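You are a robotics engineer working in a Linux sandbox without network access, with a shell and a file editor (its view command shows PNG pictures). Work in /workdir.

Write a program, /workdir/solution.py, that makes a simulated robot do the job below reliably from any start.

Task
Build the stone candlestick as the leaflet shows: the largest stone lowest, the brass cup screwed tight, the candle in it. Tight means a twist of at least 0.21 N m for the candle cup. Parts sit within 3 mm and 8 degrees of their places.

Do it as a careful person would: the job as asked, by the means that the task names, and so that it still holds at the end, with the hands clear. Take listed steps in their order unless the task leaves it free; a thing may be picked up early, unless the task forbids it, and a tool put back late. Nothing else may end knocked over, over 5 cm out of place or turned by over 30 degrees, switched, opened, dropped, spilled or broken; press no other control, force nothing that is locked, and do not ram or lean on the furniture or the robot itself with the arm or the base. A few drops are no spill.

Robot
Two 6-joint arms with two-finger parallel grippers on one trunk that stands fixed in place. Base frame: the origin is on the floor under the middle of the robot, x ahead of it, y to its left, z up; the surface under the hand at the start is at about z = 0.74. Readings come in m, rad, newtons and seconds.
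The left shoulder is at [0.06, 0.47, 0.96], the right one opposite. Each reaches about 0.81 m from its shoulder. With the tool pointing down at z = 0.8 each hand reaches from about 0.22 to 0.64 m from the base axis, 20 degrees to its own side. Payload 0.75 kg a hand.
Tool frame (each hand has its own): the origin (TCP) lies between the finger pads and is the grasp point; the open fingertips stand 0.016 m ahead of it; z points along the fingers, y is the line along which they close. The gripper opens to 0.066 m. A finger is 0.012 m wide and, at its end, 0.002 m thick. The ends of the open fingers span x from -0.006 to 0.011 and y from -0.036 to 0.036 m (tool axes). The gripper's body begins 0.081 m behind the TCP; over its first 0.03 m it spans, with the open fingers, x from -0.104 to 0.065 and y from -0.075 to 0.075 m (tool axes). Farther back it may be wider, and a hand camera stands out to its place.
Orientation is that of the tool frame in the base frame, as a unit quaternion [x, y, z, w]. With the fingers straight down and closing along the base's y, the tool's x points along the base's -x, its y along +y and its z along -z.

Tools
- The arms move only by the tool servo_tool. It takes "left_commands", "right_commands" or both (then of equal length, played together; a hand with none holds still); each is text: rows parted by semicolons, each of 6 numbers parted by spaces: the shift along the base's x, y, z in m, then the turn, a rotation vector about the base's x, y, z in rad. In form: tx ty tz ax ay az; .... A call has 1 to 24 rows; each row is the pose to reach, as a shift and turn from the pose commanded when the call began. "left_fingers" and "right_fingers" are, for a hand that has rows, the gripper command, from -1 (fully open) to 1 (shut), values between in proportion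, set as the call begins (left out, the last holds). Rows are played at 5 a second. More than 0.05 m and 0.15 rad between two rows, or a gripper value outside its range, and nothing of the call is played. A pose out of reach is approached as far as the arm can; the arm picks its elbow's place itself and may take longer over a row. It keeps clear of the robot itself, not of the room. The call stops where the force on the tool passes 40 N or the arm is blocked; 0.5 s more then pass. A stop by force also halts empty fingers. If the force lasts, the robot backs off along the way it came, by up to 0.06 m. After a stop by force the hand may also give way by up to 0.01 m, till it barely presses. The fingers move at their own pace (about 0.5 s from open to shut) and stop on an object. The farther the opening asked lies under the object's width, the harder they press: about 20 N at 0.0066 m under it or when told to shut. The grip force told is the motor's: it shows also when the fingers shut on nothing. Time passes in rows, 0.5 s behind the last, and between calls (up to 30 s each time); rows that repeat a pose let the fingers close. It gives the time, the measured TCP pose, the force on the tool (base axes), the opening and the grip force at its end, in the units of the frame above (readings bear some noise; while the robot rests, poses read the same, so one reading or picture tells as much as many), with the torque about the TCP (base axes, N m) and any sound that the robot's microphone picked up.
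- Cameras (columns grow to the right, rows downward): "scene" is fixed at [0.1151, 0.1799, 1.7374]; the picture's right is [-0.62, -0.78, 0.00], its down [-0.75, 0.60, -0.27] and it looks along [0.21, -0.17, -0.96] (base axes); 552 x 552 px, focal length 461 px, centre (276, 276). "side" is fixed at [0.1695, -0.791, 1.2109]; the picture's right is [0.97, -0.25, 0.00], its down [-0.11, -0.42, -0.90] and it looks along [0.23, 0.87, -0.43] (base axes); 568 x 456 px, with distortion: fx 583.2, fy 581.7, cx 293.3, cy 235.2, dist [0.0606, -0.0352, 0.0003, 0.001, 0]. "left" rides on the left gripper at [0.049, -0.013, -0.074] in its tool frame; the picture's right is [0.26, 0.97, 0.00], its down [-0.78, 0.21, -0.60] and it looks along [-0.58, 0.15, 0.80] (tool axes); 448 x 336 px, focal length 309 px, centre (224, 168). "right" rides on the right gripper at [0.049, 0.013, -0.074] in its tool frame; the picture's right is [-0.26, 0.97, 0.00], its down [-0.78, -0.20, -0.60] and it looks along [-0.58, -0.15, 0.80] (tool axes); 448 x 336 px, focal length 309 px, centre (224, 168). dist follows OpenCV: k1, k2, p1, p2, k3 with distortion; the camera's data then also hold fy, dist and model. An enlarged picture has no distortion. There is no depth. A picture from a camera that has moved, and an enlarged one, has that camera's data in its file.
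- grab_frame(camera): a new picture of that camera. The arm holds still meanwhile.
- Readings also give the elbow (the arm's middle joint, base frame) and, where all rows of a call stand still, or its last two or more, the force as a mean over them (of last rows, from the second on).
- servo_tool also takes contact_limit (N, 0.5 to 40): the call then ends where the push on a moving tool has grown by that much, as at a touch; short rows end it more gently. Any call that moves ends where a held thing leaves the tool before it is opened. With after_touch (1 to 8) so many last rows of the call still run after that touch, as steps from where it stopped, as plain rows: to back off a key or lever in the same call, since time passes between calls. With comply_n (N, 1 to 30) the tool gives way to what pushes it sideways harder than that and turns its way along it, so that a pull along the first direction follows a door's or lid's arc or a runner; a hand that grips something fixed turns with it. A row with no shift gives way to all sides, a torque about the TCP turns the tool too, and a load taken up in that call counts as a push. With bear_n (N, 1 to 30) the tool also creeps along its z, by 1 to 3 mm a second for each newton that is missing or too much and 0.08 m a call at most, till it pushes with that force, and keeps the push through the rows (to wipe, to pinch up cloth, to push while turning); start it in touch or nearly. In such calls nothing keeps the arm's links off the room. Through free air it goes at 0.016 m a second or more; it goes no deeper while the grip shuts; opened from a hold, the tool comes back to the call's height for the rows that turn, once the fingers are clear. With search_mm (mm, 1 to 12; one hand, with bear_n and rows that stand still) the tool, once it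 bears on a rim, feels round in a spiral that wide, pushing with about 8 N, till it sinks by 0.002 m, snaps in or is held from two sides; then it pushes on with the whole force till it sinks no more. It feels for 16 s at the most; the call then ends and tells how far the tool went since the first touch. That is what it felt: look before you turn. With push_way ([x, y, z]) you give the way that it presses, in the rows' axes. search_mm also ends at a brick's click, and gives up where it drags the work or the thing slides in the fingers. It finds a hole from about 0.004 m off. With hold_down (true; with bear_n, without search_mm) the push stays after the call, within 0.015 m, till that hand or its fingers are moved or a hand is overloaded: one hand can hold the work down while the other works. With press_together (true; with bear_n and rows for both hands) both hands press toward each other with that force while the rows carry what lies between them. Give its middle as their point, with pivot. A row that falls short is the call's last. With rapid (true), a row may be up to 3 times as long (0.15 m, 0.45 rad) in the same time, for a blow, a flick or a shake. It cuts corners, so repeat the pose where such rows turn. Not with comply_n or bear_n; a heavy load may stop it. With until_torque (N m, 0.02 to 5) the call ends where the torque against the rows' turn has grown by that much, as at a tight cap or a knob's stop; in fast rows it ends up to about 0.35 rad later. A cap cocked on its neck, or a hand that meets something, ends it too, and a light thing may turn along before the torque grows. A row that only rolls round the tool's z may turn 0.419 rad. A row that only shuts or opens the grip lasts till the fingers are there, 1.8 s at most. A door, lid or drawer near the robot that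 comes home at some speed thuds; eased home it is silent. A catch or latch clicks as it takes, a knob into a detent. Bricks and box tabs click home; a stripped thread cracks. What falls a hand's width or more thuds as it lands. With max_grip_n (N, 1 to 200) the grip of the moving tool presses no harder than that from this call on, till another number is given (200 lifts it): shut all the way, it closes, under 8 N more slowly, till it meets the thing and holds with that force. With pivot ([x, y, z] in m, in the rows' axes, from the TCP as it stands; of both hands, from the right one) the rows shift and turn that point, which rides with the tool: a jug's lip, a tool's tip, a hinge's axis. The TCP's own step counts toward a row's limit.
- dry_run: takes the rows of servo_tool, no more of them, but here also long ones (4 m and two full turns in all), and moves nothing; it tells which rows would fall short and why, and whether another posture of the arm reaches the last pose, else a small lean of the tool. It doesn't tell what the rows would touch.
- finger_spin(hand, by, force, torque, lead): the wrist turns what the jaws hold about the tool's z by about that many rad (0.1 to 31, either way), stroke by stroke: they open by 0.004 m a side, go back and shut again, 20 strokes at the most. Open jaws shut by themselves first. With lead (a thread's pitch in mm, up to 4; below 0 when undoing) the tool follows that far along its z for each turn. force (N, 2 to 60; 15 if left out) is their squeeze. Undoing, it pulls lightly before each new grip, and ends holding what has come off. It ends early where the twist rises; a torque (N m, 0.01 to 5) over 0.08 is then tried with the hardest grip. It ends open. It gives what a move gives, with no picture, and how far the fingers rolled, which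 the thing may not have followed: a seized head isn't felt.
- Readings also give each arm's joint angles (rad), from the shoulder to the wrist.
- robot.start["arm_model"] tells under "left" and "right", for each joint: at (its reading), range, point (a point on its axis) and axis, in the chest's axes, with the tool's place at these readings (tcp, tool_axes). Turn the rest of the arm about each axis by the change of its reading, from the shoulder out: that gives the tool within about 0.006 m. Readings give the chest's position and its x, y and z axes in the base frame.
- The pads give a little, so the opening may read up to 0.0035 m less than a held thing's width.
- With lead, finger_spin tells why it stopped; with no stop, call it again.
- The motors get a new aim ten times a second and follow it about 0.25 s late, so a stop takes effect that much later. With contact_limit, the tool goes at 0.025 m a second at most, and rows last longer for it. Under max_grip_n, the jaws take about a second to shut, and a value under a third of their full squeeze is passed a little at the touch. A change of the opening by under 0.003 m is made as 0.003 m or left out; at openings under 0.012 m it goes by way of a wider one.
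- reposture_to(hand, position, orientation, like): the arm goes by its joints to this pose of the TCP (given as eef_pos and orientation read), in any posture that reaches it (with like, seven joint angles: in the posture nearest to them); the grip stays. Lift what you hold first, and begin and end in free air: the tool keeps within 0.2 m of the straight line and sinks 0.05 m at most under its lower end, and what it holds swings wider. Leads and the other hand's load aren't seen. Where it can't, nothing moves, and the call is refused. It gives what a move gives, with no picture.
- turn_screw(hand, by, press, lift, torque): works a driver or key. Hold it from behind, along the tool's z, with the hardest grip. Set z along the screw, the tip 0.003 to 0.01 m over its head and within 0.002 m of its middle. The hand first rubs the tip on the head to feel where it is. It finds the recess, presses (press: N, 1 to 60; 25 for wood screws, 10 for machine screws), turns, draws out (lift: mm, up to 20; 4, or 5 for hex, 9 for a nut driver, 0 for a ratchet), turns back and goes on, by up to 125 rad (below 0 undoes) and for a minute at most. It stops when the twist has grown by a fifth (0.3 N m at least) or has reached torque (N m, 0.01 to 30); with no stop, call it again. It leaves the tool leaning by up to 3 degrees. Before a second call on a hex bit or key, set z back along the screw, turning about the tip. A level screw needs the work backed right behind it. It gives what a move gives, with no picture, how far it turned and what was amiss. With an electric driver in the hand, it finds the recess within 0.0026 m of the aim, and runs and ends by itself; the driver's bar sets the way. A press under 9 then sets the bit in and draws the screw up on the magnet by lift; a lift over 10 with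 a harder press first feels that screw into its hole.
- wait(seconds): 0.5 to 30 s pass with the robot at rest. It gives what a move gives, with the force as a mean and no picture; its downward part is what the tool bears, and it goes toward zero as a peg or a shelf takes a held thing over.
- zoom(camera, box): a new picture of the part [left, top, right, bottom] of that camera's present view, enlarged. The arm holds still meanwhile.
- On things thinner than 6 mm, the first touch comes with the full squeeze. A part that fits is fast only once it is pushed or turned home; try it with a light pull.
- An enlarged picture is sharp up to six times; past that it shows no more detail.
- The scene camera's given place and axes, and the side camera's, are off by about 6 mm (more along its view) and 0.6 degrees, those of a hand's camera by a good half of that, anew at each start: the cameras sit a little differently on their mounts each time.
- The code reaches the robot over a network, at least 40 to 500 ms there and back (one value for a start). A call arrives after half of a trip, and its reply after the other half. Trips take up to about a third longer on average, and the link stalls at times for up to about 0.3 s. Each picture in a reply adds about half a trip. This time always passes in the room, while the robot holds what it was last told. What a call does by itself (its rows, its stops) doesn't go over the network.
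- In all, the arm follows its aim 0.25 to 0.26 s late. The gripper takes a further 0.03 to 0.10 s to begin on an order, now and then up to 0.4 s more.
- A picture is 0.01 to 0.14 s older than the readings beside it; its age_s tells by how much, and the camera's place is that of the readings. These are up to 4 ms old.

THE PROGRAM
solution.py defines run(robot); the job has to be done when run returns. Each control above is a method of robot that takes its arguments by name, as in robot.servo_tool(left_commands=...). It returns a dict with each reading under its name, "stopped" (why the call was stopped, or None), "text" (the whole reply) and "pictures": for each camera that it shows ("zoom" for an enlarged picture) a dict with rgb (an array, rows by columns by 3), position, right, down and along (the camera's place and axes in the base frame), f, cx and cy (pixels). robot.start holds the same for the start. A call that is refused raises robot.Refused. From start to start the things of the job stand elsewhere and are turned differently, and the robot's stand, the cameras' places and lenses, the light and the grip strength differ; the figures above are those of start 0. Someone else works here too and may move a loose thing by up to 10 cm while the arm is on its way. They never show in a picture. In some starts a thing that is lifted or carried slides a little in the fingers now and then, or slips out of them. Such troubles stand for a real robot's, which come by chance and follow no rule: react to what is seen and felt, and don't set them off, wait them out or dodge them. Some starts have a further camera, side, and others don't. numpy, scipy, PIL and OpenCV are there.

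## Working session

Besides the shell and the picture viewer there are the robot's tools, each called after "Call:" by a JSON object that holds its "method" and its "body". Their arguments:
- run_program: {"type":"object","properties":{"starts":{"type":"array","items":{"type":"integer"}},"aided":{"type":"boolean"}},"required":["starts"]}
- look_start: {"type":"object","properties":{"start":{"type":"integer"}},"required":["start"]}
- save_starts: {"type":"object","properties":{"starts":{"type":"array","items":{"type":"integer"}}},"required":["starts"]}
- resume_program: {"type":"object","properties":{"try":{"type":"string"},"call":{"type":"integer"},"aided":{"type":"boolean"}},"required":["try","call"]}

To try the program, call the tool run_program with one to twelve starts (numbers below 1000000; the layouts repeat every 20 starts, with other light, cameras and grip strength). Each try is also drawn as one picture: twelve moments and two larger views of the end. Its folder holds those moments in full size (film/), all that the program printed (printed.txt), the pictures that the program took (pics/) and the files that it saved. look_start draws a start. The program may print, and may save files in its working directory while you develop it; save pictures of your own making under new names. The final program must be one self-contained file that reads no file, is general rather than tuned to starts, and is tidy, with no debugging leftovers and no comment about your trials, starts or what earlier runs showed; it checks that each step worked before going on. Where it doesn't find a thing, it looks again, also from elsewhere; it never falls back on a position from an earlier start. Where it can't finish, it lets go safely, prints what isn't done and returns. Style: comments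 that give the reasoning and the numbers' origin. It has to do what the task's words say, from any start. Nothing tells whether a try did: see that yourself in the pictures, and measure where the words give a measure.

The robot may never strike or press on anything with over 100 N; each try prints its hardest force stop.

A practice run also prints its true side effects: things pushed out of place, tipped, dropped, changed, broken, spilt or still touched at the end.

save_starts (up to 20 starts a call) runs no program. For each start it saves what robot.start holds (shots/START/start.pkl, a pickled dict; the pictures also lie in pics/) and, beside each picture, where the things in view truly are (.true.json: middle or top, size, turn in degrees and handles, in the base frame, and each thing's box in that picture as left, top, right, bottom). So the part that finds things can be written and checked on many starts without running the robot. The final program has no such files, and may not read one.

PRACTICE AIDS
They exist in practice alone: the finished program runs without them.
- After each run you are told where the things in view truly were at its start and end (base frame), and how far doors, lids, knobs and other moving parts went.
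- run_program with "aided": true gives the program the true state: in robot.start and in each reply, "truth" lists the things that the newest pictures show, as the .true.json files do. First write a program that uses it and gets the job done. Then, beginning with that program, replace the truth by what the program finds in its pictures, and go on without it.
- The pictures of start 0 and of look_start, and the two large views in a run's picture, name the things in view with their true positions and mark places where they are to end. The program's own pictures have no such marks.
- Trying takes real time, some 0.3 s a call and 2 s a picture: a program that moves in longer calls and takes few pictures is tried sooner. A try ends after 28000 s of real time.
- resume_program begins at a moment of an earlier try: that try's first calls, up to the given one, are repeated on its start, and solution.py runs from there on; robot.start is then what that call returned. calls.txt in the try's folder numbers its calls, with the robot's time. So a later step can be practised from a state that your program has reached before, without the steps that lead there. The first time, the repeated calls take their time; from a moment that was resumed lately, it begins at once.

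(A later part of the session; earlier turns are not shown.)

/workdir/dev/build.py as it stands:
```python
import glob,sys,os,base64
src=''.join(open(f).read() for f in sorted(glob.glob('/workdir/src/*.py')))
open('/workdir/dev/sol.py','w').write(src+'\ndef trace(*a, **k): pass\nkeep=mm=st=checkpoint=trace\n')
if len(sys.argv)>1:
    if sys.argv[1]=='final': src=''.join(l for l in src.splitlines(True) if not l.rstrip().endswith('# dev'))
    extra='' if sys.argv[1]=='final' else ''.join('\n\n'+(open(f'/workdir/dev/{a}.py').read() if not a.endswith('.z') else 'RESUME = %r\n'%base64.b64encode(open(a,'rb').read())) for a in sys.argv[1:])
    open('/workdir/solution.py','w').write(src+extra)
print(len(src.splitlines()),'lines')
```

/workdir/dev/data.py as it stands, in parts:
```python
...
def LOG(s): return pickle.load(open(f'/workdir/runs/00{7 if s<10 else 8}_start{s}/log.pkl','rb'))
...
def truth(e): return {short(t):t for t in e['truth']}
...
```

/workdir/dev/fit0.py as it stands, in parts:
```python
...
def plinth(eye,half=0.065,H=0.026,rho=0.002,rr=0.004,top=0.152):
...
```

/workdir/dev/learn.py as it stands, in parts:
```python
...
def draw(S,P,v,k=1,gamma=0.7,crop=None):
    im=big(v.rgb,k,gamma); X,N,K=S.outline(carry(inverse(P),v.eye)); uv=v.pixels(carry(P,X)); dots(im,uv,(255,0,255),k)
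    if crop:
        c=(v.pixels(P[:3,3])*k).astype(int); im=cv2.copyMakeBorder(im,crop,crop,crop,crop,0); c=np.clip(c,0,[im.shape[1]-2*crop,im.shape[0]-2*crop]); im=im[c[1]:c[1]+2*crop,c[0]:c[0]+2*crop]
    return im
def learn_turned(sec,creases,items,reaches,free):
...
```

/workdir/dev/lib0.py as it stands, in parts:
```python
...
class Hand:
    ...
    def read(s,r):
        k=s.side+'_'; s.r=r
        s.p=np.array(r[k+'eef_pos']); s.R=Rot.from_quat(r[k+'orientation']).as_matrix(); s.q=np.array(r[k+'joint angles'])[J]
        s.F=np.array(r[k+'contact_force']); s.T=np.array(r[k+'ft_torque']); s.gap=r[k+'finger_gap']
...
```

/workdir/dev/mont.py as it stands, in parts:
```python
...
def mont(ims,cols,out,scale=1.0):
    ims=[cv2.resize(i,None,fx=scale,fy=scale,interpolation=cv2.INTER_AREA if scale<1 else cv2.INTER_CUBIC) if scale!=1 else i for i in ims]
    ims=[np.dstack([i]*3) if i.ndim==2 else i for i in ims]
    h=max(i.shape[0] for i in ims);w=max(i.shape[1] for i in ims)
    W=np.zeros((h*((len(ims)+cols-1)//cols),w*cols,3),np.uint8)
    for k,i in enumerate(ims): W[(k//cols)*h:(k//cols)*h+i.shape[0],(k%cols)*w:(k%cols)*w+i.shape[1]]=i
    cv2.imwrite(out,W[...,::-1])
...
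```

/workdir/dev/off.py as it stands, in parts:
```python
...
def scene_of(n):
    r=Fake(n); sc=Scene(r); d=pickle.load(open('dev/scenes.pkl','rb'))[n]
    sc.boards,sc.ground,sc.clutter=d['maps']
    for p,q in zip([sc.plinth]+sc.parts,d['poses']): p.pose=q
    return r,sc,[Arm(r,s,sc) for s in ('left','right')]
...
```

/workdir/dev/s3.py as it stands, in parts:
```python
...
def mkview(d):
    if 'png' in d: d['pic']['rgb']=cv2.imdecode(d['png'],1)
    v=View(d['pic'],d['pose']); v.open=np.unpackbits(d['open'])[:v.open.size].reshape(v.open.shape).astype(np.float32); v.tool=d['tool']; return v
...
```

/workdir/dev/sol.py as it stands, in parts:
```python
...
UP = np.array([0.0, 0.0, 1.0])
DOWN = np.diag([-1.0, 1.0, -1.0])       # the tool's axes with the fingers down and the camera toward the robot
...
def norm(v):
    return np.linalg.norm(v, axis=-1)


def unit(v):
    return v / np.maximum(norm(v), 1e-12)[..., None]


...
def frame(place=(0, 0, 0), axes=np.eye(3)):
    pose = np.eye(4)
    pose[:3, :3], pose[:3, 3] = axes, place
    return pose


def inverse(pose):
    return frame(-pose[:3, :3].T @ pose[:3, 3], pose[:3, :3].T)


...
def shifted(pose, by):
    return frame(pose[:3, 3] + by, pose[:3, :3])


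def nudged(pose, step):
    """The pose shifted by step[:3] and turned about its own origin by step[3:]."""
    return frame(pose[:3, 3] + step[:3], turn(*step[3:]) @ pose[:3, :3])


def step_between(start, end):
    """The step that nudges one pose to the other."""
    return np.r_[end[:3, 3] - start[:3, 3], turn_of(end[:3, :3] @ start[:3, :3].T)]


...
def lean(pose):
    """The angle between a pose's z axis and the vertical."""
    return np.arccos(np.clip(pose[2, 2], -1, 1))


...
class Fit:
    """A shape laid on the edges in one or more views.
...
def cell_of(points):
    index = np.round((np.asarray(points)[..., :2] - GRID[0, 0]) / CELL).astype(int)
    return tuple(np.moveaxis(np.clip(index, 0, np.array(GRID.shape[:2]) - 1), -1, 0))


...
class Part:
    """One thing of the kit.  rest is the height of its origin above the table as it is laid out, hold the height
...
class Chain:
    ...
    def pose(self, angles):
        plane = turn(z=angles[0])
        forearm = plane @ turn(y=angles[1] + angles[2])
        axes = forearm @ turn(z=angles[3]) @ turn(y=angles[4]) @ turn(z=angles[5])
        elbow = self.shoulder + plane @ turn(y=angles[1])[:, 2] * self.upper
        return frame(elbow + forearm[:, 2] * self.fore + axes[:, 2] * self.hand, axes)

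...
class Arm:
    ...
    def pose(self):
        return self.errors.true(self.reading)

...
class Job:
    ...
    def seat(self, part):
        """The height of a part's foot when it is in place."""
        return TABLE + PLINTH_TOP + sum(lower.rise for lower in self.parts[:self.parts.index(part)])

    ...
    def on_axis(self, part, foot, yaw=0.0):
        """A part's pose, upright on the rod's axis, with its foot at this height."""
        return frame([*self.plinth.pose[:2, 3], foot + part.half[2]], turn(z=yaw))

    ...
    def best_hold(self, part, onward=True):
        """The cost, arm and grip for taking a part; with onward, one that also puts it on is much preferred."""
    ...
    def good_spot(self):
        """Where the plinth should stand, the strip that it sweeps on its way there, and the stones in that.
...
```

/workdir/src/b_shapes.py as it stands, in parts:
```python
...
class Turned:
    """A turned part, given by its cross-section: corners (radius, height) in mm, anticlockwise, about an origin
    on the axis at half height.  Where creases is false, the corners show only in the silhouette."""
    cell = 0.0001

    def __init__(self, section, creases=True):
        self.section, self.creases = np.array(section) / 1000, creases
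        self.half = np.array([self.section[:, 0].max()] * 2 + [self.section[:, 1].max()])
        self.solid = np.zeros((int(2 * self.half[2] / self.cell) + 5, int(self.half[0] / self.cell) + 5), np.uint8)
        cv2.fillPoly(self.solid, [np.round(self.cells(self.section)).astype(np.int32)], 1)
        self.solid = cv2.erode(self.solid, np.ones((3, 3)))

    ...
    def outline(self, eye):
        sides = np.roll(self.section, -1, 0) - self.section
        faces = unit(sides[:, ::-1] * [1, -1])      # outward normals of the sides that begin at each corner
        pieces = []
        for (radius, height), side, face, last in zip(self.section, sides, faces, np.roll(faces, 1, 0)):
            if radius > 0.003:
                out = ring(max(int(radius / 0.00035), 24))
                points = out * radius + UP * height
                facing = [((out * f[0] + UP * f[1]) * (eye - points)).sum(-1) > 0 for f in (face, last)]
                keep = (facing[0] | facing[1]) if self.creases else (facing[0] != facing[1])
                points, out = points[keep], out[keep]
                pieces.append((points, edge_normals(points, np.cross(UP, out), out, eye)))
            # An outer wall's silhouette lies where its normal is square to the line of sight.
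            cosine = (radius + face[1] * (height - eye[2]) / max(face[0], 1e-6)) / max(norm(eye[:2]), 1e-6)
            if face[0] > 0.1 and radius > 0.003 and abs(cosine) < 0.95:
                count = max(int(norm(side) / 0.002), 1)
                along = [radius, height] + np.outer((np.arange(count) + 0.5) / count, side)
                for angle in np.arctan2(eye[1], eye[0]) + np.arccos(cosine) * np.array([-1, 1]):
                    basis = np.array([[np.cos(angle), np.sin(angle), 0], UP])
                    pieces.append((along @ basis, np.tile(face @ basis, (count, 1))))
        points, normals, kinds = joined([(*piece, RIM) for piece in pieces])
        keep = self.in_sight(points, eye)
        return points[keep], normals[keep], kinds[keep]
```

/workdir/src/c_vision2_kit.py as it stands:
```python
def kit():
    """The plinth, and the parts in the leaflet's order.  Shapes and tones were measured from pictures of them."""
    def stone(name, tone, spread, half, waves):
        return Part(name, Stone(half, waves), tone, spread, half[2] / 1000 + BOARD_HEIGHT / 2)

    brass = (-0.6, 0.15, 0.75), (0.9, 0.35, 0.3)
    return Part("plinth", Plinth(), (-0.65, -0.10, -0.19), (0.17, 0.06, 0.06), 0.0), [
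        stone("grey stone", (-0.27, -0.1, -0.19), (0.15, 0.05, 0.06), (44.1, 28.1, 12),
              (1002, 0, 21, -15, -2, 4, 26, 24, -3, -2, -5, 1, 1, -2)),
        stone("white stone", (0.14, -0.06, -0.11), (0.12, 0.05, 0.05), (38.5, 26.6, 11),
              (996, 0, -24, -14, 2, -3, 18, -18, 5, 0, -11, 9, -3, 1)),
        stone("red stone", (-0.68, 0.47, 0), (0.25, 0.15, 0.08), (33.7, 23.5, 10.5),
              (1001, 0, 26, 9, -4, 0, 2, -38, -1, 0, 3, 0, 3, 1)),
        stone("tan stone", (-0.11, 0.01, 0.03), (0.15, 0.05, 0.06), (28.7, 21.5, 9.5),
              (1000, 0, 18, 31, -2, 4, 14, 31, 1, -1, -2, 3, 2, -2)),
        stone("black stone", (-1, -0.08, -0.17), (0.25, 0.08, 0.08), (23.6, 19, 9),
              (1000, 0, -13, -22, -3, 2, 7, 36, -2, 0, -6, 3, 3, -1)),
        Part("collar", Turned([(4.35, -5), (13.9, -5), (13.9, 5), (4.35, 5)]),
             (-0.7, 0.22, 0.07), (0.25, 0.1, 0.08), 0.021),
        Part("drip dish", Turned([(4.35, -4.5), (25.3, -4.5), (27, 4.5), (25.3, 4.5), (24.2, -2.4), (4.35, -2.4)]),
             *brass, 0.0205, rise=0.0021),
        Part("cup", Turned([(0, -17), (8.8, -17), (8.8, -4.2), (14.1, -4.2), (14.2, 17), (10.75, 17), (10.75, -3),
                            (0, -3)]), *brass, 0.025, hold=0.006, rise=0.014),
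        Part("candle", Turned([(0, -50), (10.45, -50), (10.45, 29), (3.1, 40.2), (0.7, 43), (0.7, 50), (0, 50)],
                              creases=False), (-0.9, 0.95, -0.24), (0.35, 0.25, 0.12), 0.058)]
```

View /tmp/a.png

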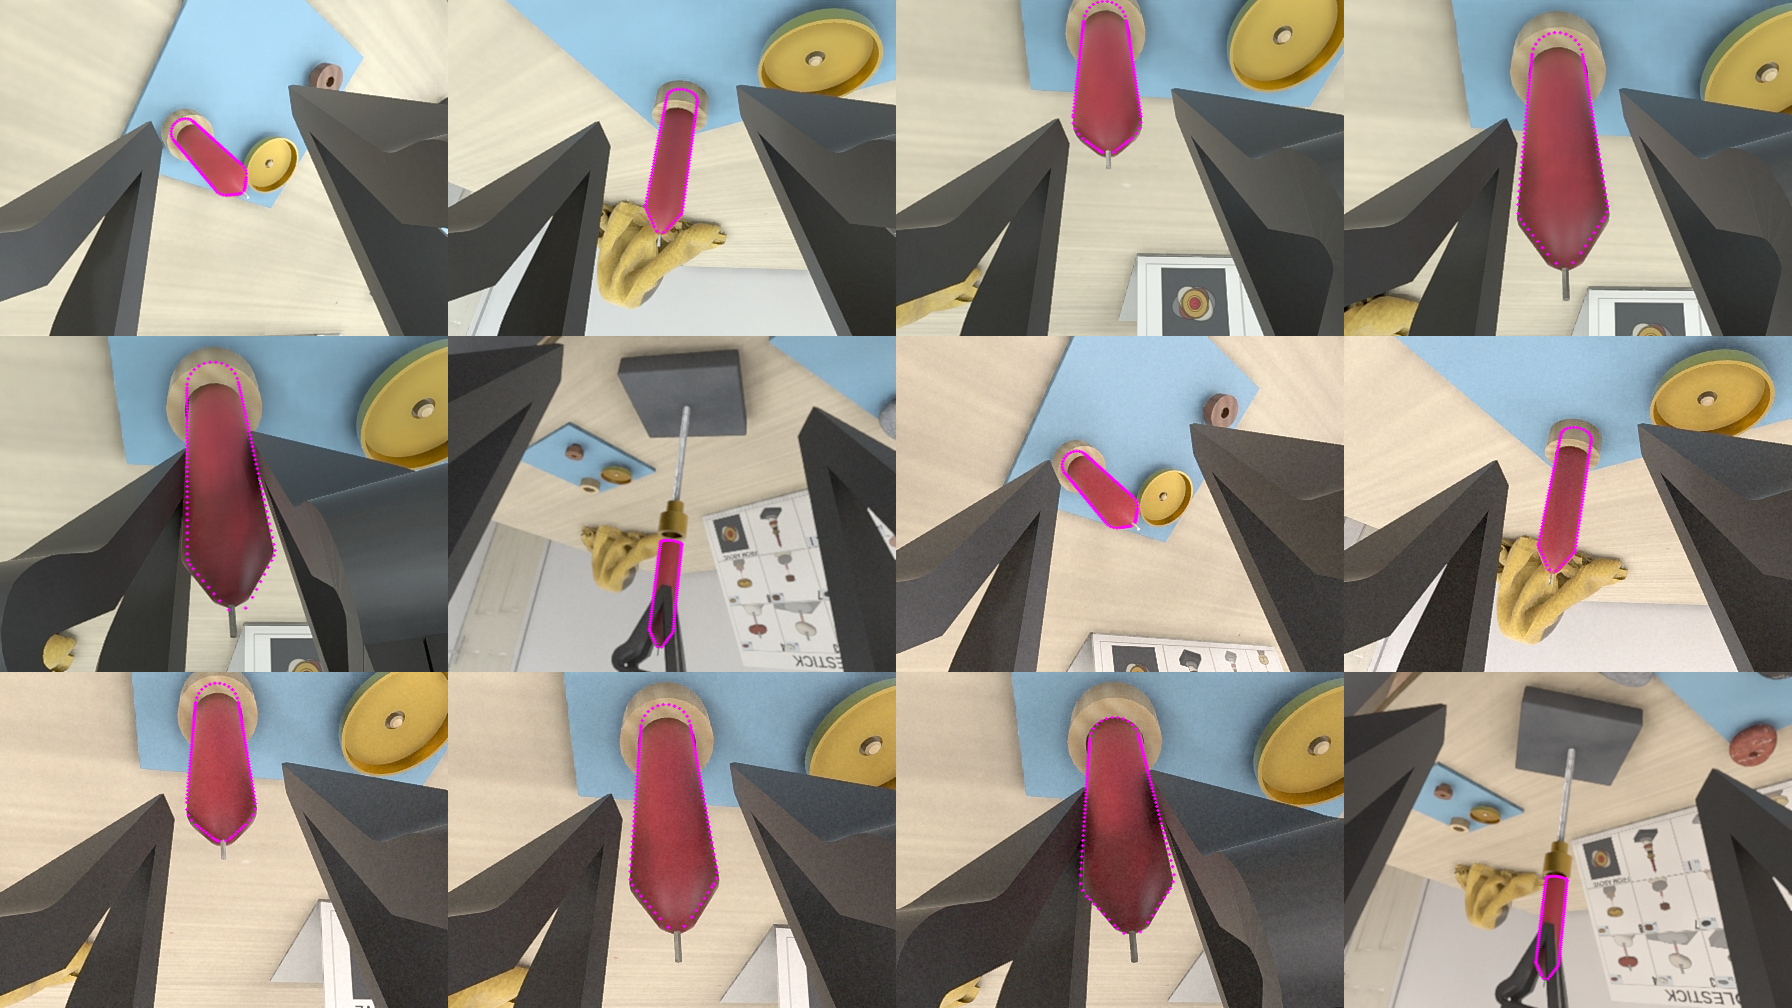

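```bash
cd /workdir && cat > dev/t8.py <<'EOF'
from learn import *
from s3 import mkview
sec=[(0,-50),(10.45,-50),(10.45,34),(7,42),(2.5,48.5),(0.7,50),(0.7,56),(0,56)]
free=[(0,0),(0,0),(0,1),(1,0),(1,1),(0,0),(0,1),(0,0)]
G=[]
for r in ('018_start18','018_start8'):
    D=[d for d in pickle.load(open(f'runs/{r}/dev.pkl','rb')) if d.get('part')=='candle']
    P=frame([*D[3]['fit'][:2,3],.7955]); G.append([[mkview(d) for d in D[:4]],P,[.002,.002,.0005,.02,.02,.1]])
    for a,b in zip(D,D[1:]):
        if b['tag']=='side' and len(G)%4: G.append([[mkview(a),mkview(b)],b['fit'],[.002,.002,.004,.02,.02,.1]])
S=Turned(sec,False)
for it in range(5):
    items=[]
    for g in G:
        f=Fit(S,g[1],g[0],g[2],.003,.0003); 
        if it==4: print(np.round(f.matches,2),step_between(g[1],f.pose)[:3]*1000)
        items+=[dict(view=v,pose=f.pose,prior=f.pose,doubt=[.0003]*3+[.003]*3) for v in g[0]]
    S=learn_turned(sec,False,items,(8,6,4,3) if it<2 else (4,3,2),free); sec=S.section*1000; sec[-1,1]=sec[-2,1]
mont([draw(S,i['pose'],i['view'],2,.7,crop=220) for i in items[2:10]],4,'/tmp/a.png')
EOF
python3 dev/t8.py
```

```text
[0.19 0.86] [[0.0, -50.0], [10.45, -50.0], [10.45, 35.69], [6.5, 42.0], [2.5, 48.5], [0.7, 50.0], [0.7, 56.0], [0.0, 56.0]]
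[0.2 0.9] [[0.0, -50.0], [10.45, -50.0], [10.44, 35.63], [6.45, 42.0], [2.5, 48.5], [0.7, 50.0], [0.7, 56.0], [0.0, 56.0]]
[0.17 0.79] [[0.0, -50.0], [10.45, -50.0], [10.44, 35.62], [6.45, 42.0], [2.5, 48.5], [0.7, 50.0], [0.7, 56.0], [0.0, 56.0]]
[0.17 0.79] [[0.0, -50.0], [10.45, -50.0], [10.44, 35.62], [6.45, 42.0], [2.5, 48.5], [0.7, 50.0], [0.7, 56.0], [0.0, 56.0]]
[0.76 0.75 0.8  0.73] [-0.51  0.09 -3.73]
[0.79 0.95] [-0.06 -0.14 -0.47]
[0.75 0.86] [-0.04 -0.19 -2.11]
[0.79 0.9 ] [ 0.03 -0.13 -0.78]
[0.75 0.78 0.79 0.74] [-0.89 -0.27 -3.13]
[0.8  0.93] [ 0.01 -0.16 -1.18]
[0.54 0.61] [1.03 0.57 2.75]
[0.84 0.94] [-0.05 -0.15 -0.58]
[0.17 0.76] [[0.0, -50.0], [10.45, -50.0], [10.44, 35.63], [6.45, 42.0], [2.5, 48.5], [0.7, 50.0], [0.7, 56.0], [0.0, 56.0]]
```

View /tmp/a.png

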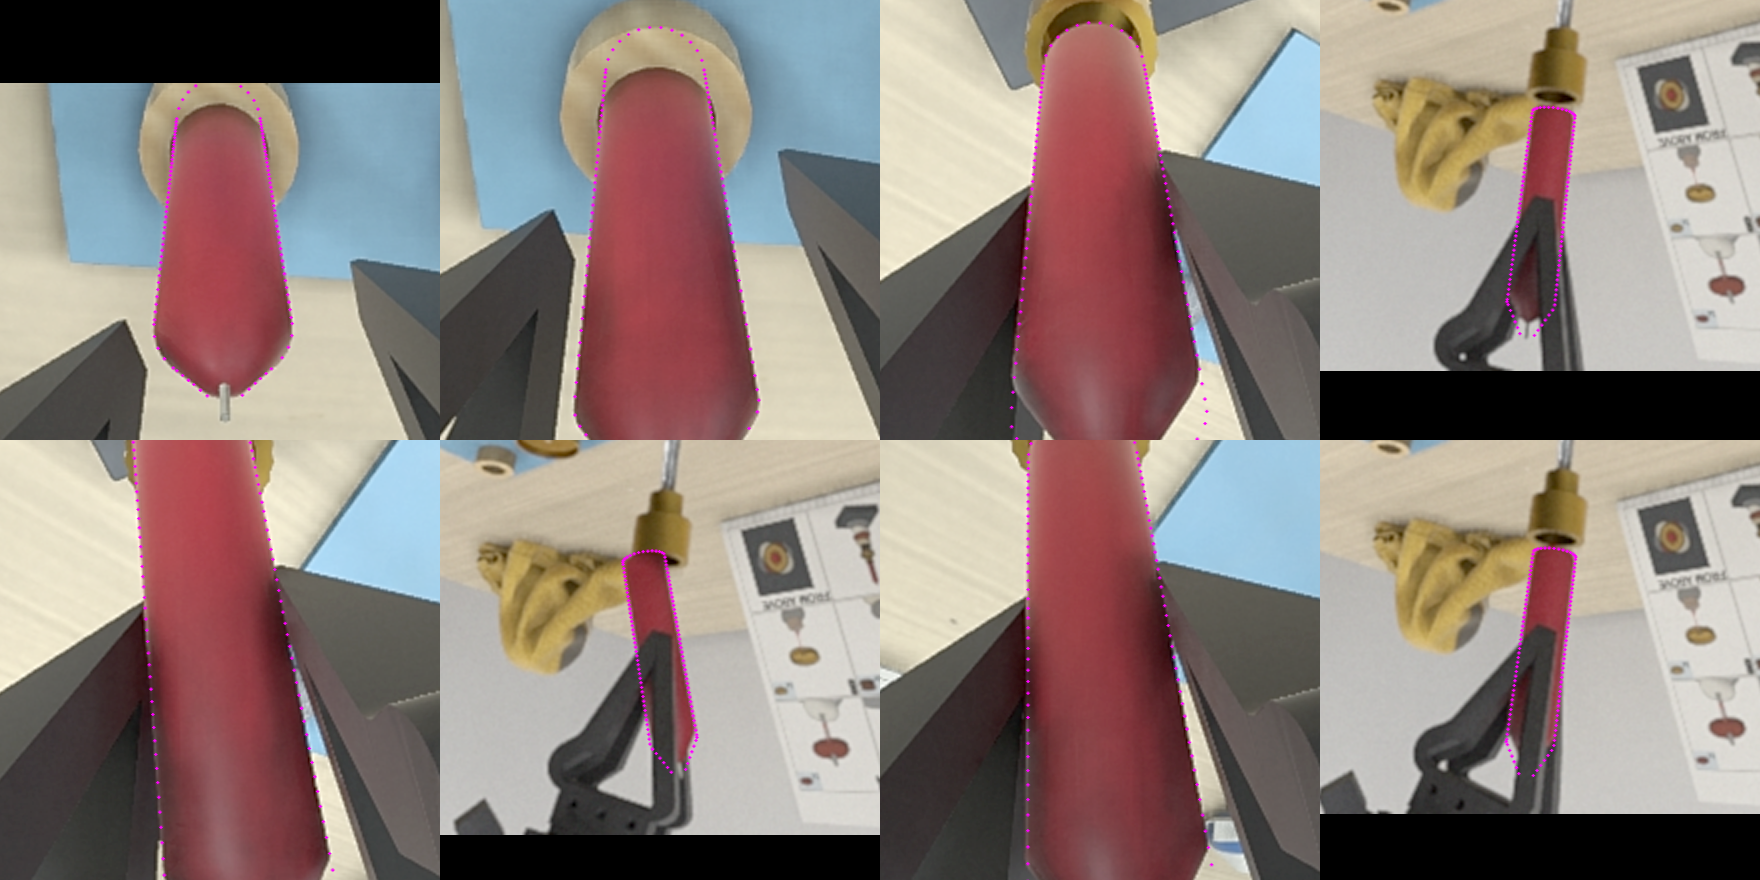

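```bash
cd /workdir && sed -i 's/^sec=.*/sec=[(0,-50),(9,-50),(10.45,-47.5),(10.45,32),(3.1,43),(0.7,45),(0.7,50),(0,50)]/; s/^free=.*/free=[(0,0),(0,0),(0,1),(0,1),(0,1),(0,0),(0,0),(0,0)]/; s/; sec\[-1,1\]=sec\[-2,1\]//; s/\[.002,.002,.004,.02,.02,.1\]/[.002,.002,.006,.04,.04,.1]/; s/g\[2\],.003,.0003/g[2],.004,.0003/; s/crop=220) for i in items\[2:10\]/crop=330) for i in items[2:8]/; s/,4,.\/tmp/,3,"\/tmp/; s/a.png.)/a.png",.8)/' dev/t8.py && python3 dev/t8.py
```

```text
[0.17 0.82] [[0.0, -50.0], [9.0, -50.0], [10.45, -45.53], [10.45, 31.0], [3.1, 42.24], [0.7, 45.0], [0.7, 50.0], [0.0, 50.0]]
[0.17 0.81] [[0.0, -50.0], [9.0, -50.0], [10.45, -44.65], [10.45, 30.2], [3.1, 41.5], [0.7, 45.0], [0.7, 50.0], [0.0, 50.0]]
[0.16 0.65] [[0.0, -50.0], [9.0, -50.0], [10.45, -44.54], [10.45, 29.89], [3.1, 41.37], [0.7, 45.0], [0.7, 50.0], [0.0, 50.0]]
[0.16 0.69] [[0.0, -50.0], [9.0, -50.0], [10.44, -44.19], [10.45, 29.85], [3.1, 41.45], [0.7, 45.0], [0.7, 50.0], [0.0, 50.0]]
[0.8  0.75 0.82 0.78] [0.45 0.22 0.57]
[0.81 0.94] [-0.31 -0.11 -0.68]
[0.73 0.91] [-0.81 -0.53 -1.37]
[0.78 0.91] [-0.23 -0.12 -0.9 ]
[0.79 0.76 0.81 0.8 ] [-0.02  0.02  0.92]
[0.76 0.91] [-0.35 -0.13 -0.91]
[0.67 0.55] [ 1.42  1.26 -3.03]
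[0.78 0.93] [-0.3  -0.15 -0.81]
[0.16 0.63] [[0.0, -50.0], [9.0, -50.0], [10.44, -44.46], [10.45, 29.74], [3.1, 41.26], [0.7, 45.0], [0.7, 50.0], [0.0, 50.0]]
```

View /tmp/a.png

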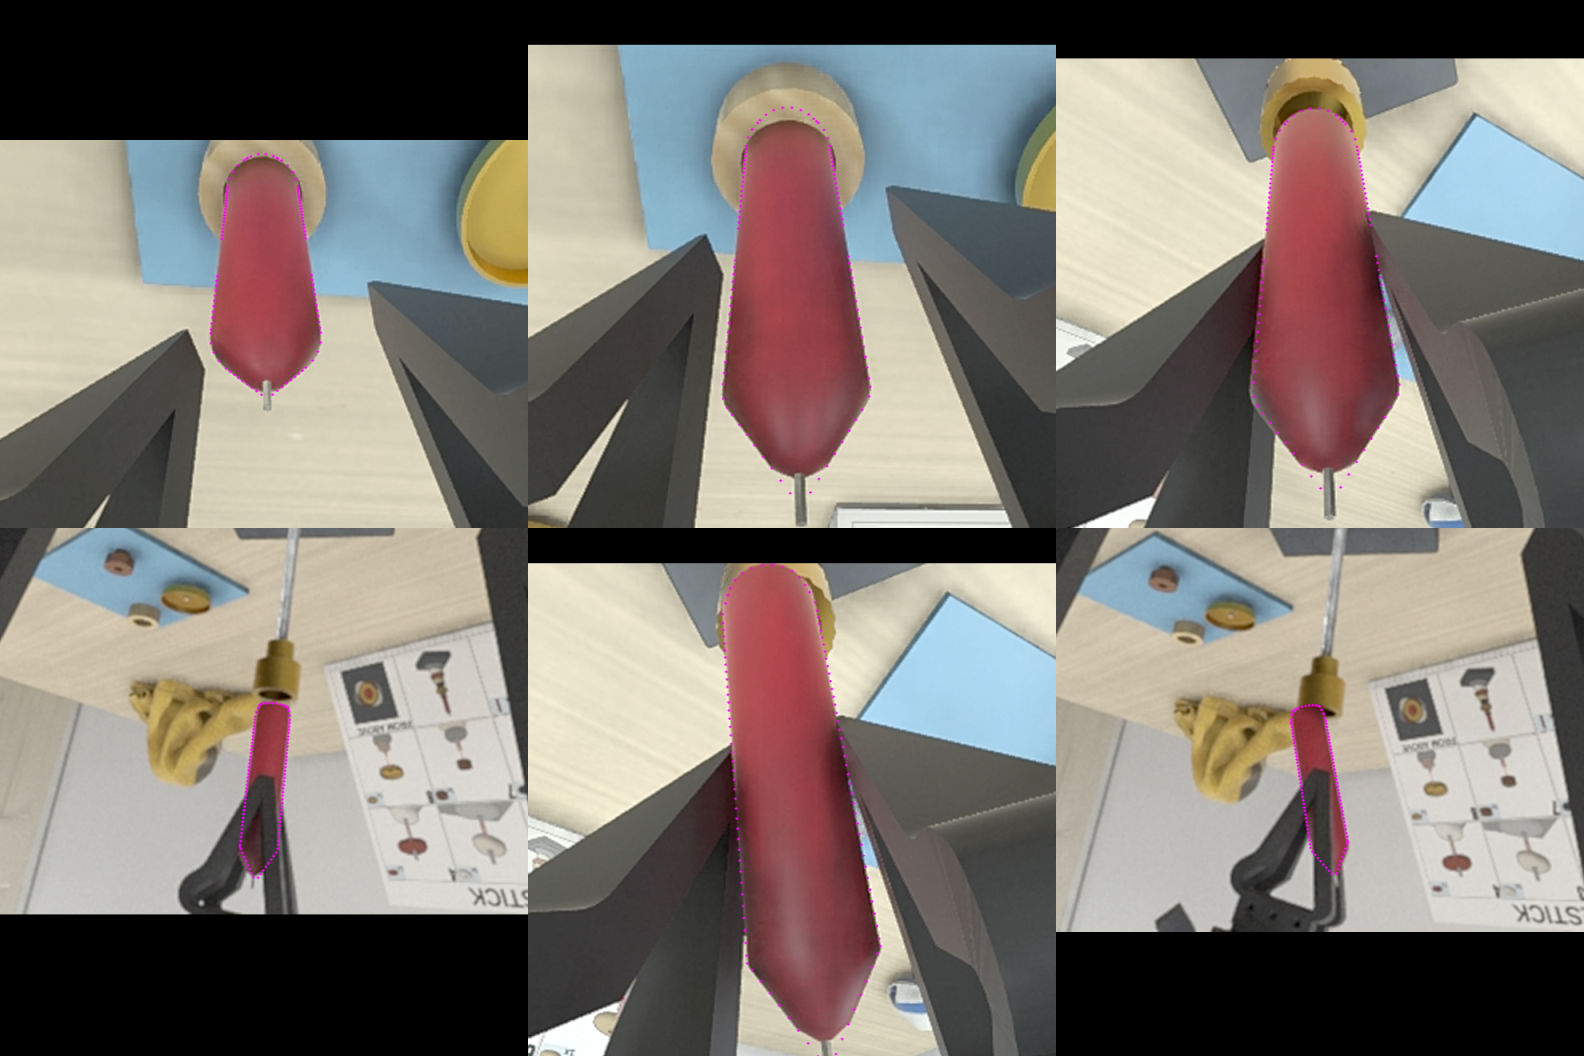

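```bash
cd /workdir && python3 - <<'EOF'
s=open('src/c_vision2_kit.py').read()
a=s.index('        Part("candle"')
s=s[:a]+'''        Part("candle", Turned([(0, -50), (9, -50), (10.45, -44.5), (10.45, 29.8), (3.1, 41.3), (0.7, 41.3), (0.7, 50),
                               (0, 50)], plain=True), (-0.9, 0.95, -0.24), (0.35, 0.25, 0.12), 0.058, hold=-0.008)]
'''
open('src/c_vision2_kit.py','w').write(s)
s=open('src/b_shapes.py').read()
s=s.replace('''on the axis at half height.  Where creases is false, the corners show only in the silhouette."""''','''on the axis at half height.  Of a plain part only the silhouette counts, less the foot, which a socket hides."""''')
s=s.replace("section, creases=True):\n        self.section, self.creases = np.array(section) / 1000, creases","section, plain=False):\n        self.section, self.plain = np.array(section) / 1000, plain")
s=s.replace("""            if radius > 0.003:
                out = ring""","""            if radius > 0.003 and not (self.plain and height < 0):
                out = ring""")
s=s.replace("keep = (facing[0] | facing[1]) if self.creases else (facing[0] != facing[1])","keep = (facing[0] != facing[1]) if self.plain else (facing[0] | facing[1])")
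open('src/b_shapes.py','w').write(s)
EOF
python3 dev/build.py; cat dev/p1.py; time python3 dev/off.py
```

```text
1505 lines
from off import *
import time
def job_of(n):
    r,sc,arms=scene_of(n); j=Job(r); j.scene=sc; j.plinth,j.parts=sc.plinth,sc.parts
    for a in j.arms: a.scene=sc
    return j
if __name__=='__main__':
  ims=[]
  for n in range(20):
    j=job_of(n); t=time.time(); spot,strip,bl=j.good_spot(); here=j.plinth.pose[:2,3].copy(); t1=time.time()-t
    j.plinth.pose=shifted(j.plinth.pose,np.r_[spot-here,0]); o=''
    for p in j.parts:
        if p.pose is None: continue
        h=j.best_hold(p) if p not in bl else None
        o+=' %s:%s'%(p.name[:3],'--' if p in bl else 'NONE' if h is None else '%s%.1f/%d'%(h[1].side[0],h[0],np.degrees(lean(inverse(h[2])@frame(axes=DOWN))).round()))
        p.pose=j.on_axis(p,j.seat(p)); p.built=True
    print(n,(spot*100).round(),round(norm(spot-here)*100),[round(norm(spot-a.chain.shoulder[:2]),2).item() for a in j.arms],o,'%.1f %.1fs'%(t1,time.time()-t),[round(a.strain(j.post(a)),1) for a in j.arms])
0 [] 1 [] 2 [] 3 [] 4 [] 5 [] 6 [] 7 [] 8 [] 9 [] 10 [] 11 [] 12 [] 13 [] 14 [] 15 [] 16 [] 17 [] 18 [] 19 [] 
real	0m52.185s
user	0m50.844s
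sys	0m2.247s
```

View /tmp/a.png

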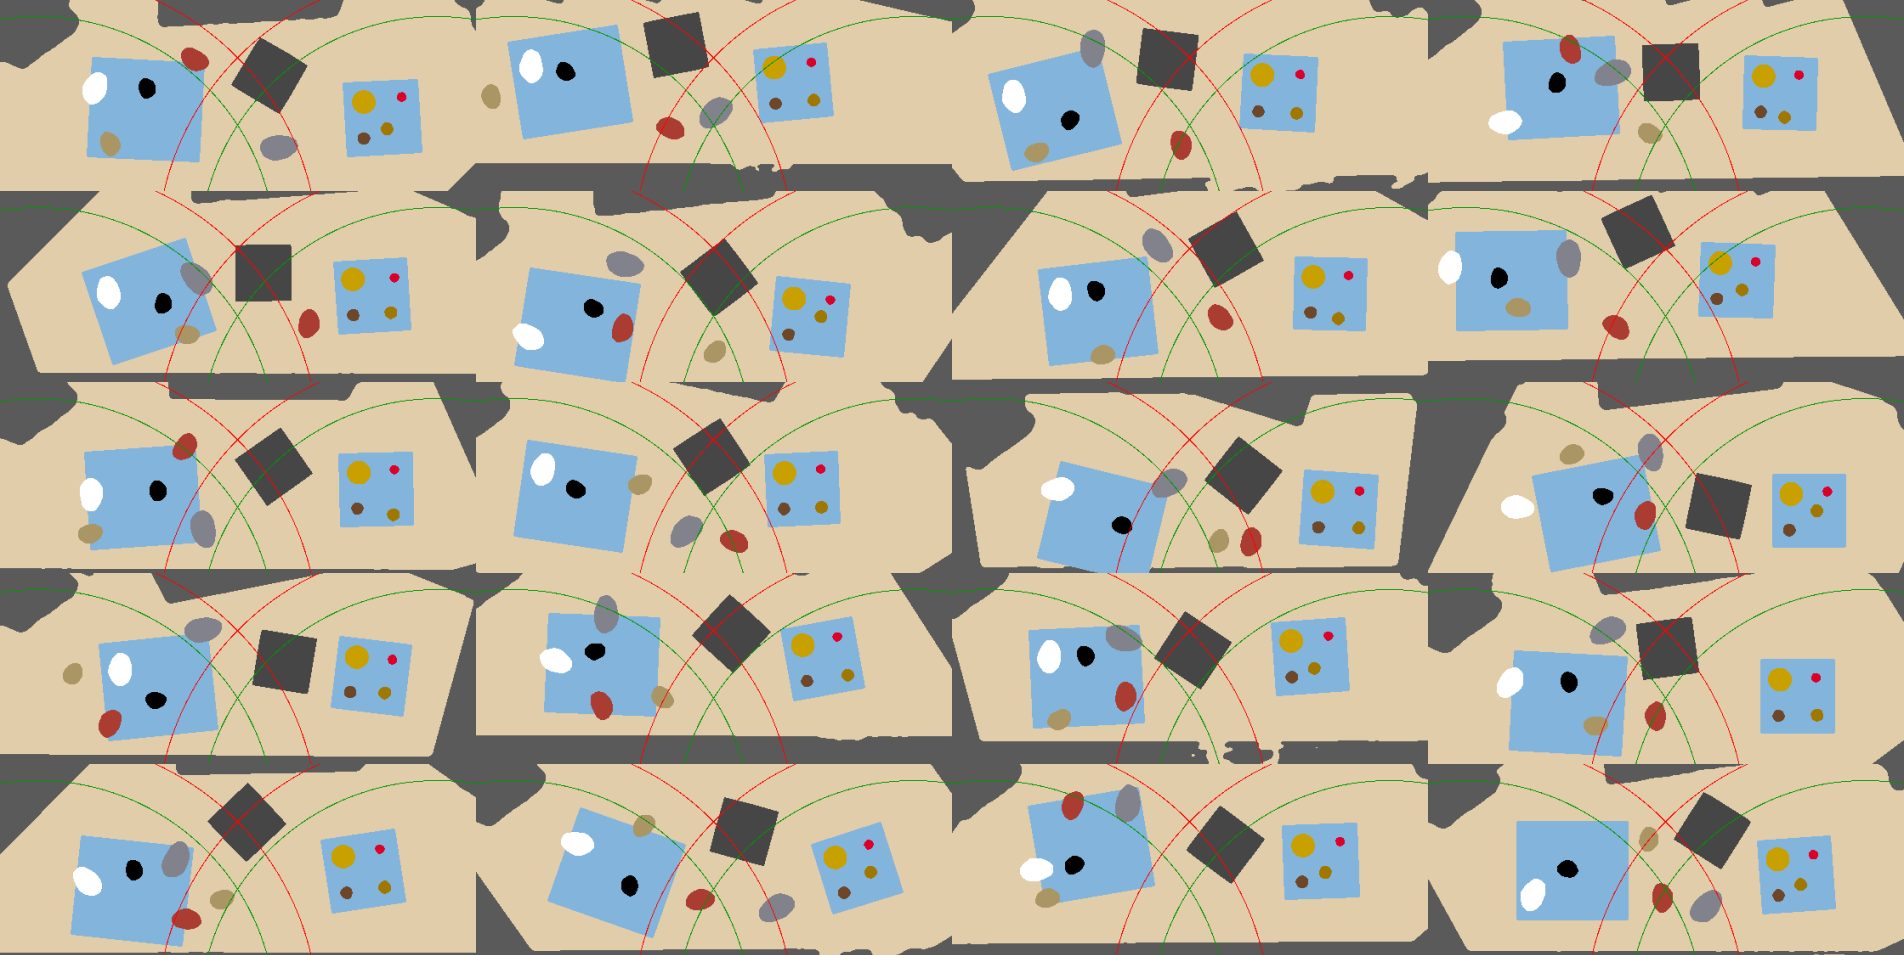

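```bash
cd /workdir && cat > dev/p1.py <<'EOF'
from off import *
import time
def job_of(n):
    r,sc,arms=scene_of(n); j=Job(r); j.scene=sc; j.plinth,j.parts=sc.plinth,sc.parts
    for a in j.arms: a.scene=sc
    T={}
    for e in LOG(n):
        if e.get('tag')=='tile': T.update(truth(e))
    sm=cv2.GaussianBlur(sc.boards.astype(np.float32),(0,0),6); gx,gy=np.gradient(sm)
    for p in j.parts[:5]:
        t=T.get(p.name.split()[0])
        if t is None: continue
        c=cell_of(p.pose[:3,3]); g=unit(np.array([gx[c],gy[c],0.])); p.pose[2,3]=t['centre'][2]
        if t.get('tilt'): p.pose=nudged(p.pose,np.r_[0,0,0,np.cross(g,UP)*np.radians(t['tilt'])])
    return j
if __name__=='__main__':
  for n in eval(sys.argv[1]) if len(sys.argv)>1 else range(20):
    j=job_of(n); t=time.time(); spot,strip,bl=j.good_spot(); here=j.plinth.pose[:2,3].copy(); t1=time.time()-t
    j.plinth.pose=shifted(j.plinth.pose,np.r_[spot-here,0]); o=''
    for p in j.parts:
        if p.pose is None: continue
        h=j.best_hold(p) if p not in bl else None
        o+=' %s%s:%s'%(p.name[:3],'(%d)'%np.degrees(lean(p.pose)) if lean(p.pose)>.03 else '','--' if p in bl else 'NONE' if h is None else '%s%.1f/%d'%(h[1].side[0],h[0],np.degrees(lean(inverse(h[2])@frame(axes=DOWN))).round()))
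        p.pose=j.on_axis(p,j.seat(p)); p.built=True
    print(n,(spot*100).round(),round(norm(spot-here)*100),[round(norm(spot-a.chain.shoulder[:2]),2).item() for a in j.arms],o,'%.1fs'%(time.time()-t))
EOF
python3 dev/p1.py
```

```text
0 [38. -4.] 11 [0.6, 0.54]  gre:-- whi:l1.8/17 red(21):l3.8/17 tan:l1.1/17 bla:l0.8/17 col:r0.3/0 dri:r0.2/0 cup:r0.1/0 can:r0.2/9 4.2s
1 [39. -3.] 20 [0.6, 0.55]  gre:-- whi:l1.3/17 red:l0.9/17 tan:l2.0/9 bla:l0.8/17 col:r0.3/9 dri:r0.2/9 cup:r0.3/0 can:r0.1/9 3.9s
2 [38. -4.] 17 [0.6, 0.54]  gre:l1.0/26 whi:l2.1/9 red:-- tan:l1.3/17 bla:l10.4/0 col:r0.2/0 dri:r0.2/0 cup:r0.2/0 can:r0.1/9 5.7s
3 [38. -4.] 11 [0.6, 0.54]  gre:l1.2/26 whi(15):l0.9/17 red:l0.9/17 tan:-- bla:l1.0/17 col:r0.2/0 dri:r0.2/0 cup:r0.2/0 can:r0.1/9 4.8s
4 [38. -4.] 9 [0.6, 0.54]  gre:l1.0/26 whi:l1.1/17 red:r0.5/0 tan:l0.9/17 bla:l0.8/17 col:r0.3/0 dri:r0.2/0 cup:r0.2/0 can:r0.1/9 3.9s
5 [38. -4.] 8 [0.6, 0.54]  gre:l1.0/26 whi:l1.0/17 red:l1.7/17 tan:-- bla:l0.9/17 col:r0.2/0 dri:r0.2/0 cup:r0.2/0 can:r0.1/9 4.1s
6 [38. -4.] 15 [0.6, 0.54]  gre:NONE whi:l1.6/17 red:-- tan:l1.9/17 bla:l0.8/17 col:r0.2/0 dri:r0.2/0 cup:r0.1/0 can:r0.1/9 5.0s
7 [36.  1.] 21 [0.55, 0.57]  gre(25):l2.6/27 whi(15):l1.7/0 red:-- tan:l0.7/0 bla:l0.6/0 col:r0.3/9 dri:r0.2/9 cup:r1.2/0 can:r0.3/17 4.1s
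8 [38. -4.] 9 [0.6, 0.54]  gre(24):l2.5/27 whi:l2.2/9 red:l0.8/17 tan:l1.1/17 bla:l0.8/17 col:r0.3/0 dri:r0.2/0 cup:r0.2/0 can:r0.1/9 5.6s
9 [35. -2.] 13 [0.57, 0.54]  gre:-- whi:l1.2/9 red:-- tan(12):l0.8/9 bla:l0.7/9 col:r0.2/0 dri:r0.2/0 cup:r0.2/0 can:r0.1/9 3.8s
10 [37. -5.] 10 [0.61, 0.52]  gre(16):-- whi:l0.8/17 red:r0.5/0 tan:-- bla:l0.8/17 col:r0.3/0 dri:r0.2/0 cup:r0.2/0 can:r0.1/0 4.3s
11 [34. -7.] 6 [0.61, 0.49]  gre(6):l2.0/27 whi:l0.9/17 red:l0.9/17 tan:NONE bla:l0.8/17 col:r0.3/0 dri:r0.2/0 cup:r0.2/0 can:r0.1/0 3.1s
12 [38. -4.] 10 [0.6, 0.54]  gre(21):l2.0/27 whi:l1.2/17 red:l10.3/0 tan(29):l2.3/19 bla:l0.8/17 col:r0.3/0 dri:r0.2/0 cup:r0.1/0 can:r0.1/9 4.5s
13 [38. -4.] 14 [0.6, 0.54]  gre(15):l0.9/26 whi:l0.9/17 red:l1.0/17 tan(15):l1.3/17 bla:l0.8/17 col:r0.3/0 dri:r0.2/0 cup:r0.1/0 can:r0.1/9 5.2s
14 [38. -4.] 10 [0.6, 0.54]  gre:l1.0/26 whi:l1.4/17 red:l0.9/17 tan:l1.9/17 bla:l0.8/17 col:r0.3/0 dri:r0.2/0 cup:r0.2/0 can:r0.1/9 3.6s
15 [38. -4.] 11 [0.6, 0.54]  gre:l1.1/26 whi(19):l1.5/17 red:-- tan:l1.5/17 bla:l0.8/17 col:r0.2/0 dri:r0.2/0 cup:r0.1/0 can:r0.1/9 4.9s
16 [41. -7.] 12 [0.64, 0.53]  gre:l1.8/26 whi:l1.1/26 red(21):r0.4/9 tan:r0.8/9 bla:l1.3/26 col:r0.2/0 dri:r0.2/0 cup:r0.1/0 can:r0.1/9 4.3s
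17 [35. -2.] 16 [0.57, 0.54]  gre:r1.2/26 whi:l0.9/17 red:-- tan(21):l0.7/17 bla:l0.7/9 col:r0.2/0 dri:r0.2/0 cup:r0.2/0 can:r0.1/9 7.8s
18 [38. -4.] 10 [0.6, 0.54]  gre:l0.9/26 whi(17):l0.7/17 red:l0.8/17 tan:l1.1/17 bla:l1.2/17 col:r0.3/0 dri:r0.2/0 cup:r0.2/0 can:r0.1/9 5.7s
19 [38. -4.] 14 [0.6, 0.54]  gre:-- whi:l2.5/9 red:-- tan:l0.9/17 bla:l0.8/17 col:r0.3/0 dri:r0.2/0 cup:r0.2/0 can:r0.1/9 4.1s
```

```bash
cd /workdir && cat runs/*/trace.txt | grep -o "\[stopped: .*" | sed 's/[0-9.]\+/N/g' | sort | uniq -c; grep -h -B6 -A6 "left the tool" runs/01[78]*/trace.txt | cut -c1-160 | head -70; grep "land" runs/017_start16/trace.txt | head -20
```

```text
      1 [stopped: stopped in row N (left hand): the force on the tool passed its limit at N N (the readings are from after the stop); the commanded pose is now the mea]
      3 [stopped: stopped in row N (left hand): the held thing left the tool; the commanded pose is now the measured one]
      2 [stopped: the arm has no room for the strokes]
252   near [0.76 0.87 0.92] [1.2 -4.3 0.5] mm [5.1 3.5 0.1] deg
253    land [1.3 1.1 3. ]
254    land [-0.8 -0.3 -0.5]
257   near [0.74 0.87 0.94 0.84] [-0. -0.1 -0.1] mm [-0.1 0.3 0.1] deg
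257   waist in tool [3.2 0.7 8.2]
259   in hand 0.8 [-0.5 1.3 0.8] mm [0.3 1.1 1.8] deg gap 54.4
261   [stopped: stopped in row 8 (left hand): the held thing left the tool; the commanded pose is now the measured one]
261 Traceback (most recent call last):
  File "solution.py", line 1570, in run
    job = restore(robot) if RESUME else Job(robot); JOB.append(job); main(job); print('done', robot.n, round(time.time() - t0))
                                                                     ~~~~^^^^^
  File "solution.py", line 1582, in main
    if arm is None: arm = job.fetch(part); job.stand_by(arm.other); far = True; g0 = arm.grip
--
112    land [6. -3.8 28.8]
113    land [0. -0. 1.8]
115   near [0.59 0.73 0.72 0.71] [-0.8 0.1 0.7] mm [0. 0.8 0.6] deg
115   waist in tool [4.2 -0.3 9.5]
117   in hand 0.75 [0.1 -0.5 1.5] mm [-2.2 -0. 5.3] deg gap 41.4
122   in hand 0.8 [-2.5 0.9 -0.3] mm [2.1 1.6 -3. ] deg gap 41.4
126   [stopped: stopped in row 3 (left hand): the held thing left the tool; the commanded pose is now the measured one]
124    land [-4.2 4.3 -2. ]
125    land [-0.5 -0. 0.1]
138    land [0.6 -1.8 15.9]
141    land [0.6 -1. 18.7]
142    land [-0.2 -0.1 -0.9]
149    land [1.6 -3.6 7.9]
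152    land [0.8 1. 4.9]
153    land [0.5 -0.4 4.9]
161    land [2.9 -2.5 17.4]
164    land [0.5 -0.7 8.1]
165    land [0.1 0.4 0.1]
171    land [2.1 -2.4 4.4]
174    land [0.5 0.2 5.3]
175    land [0.8 -1.1 10.7]
184    land [2.8 -3.3 7.1]
187    land [0.3 0.6 1.9]
188    land [0.1 -0.3 5.2]
197    land [2. -1.3 5.9]
200    land [0.3 -0.8 6.6]
201    land [-0.8 -0.2 3.9]
```

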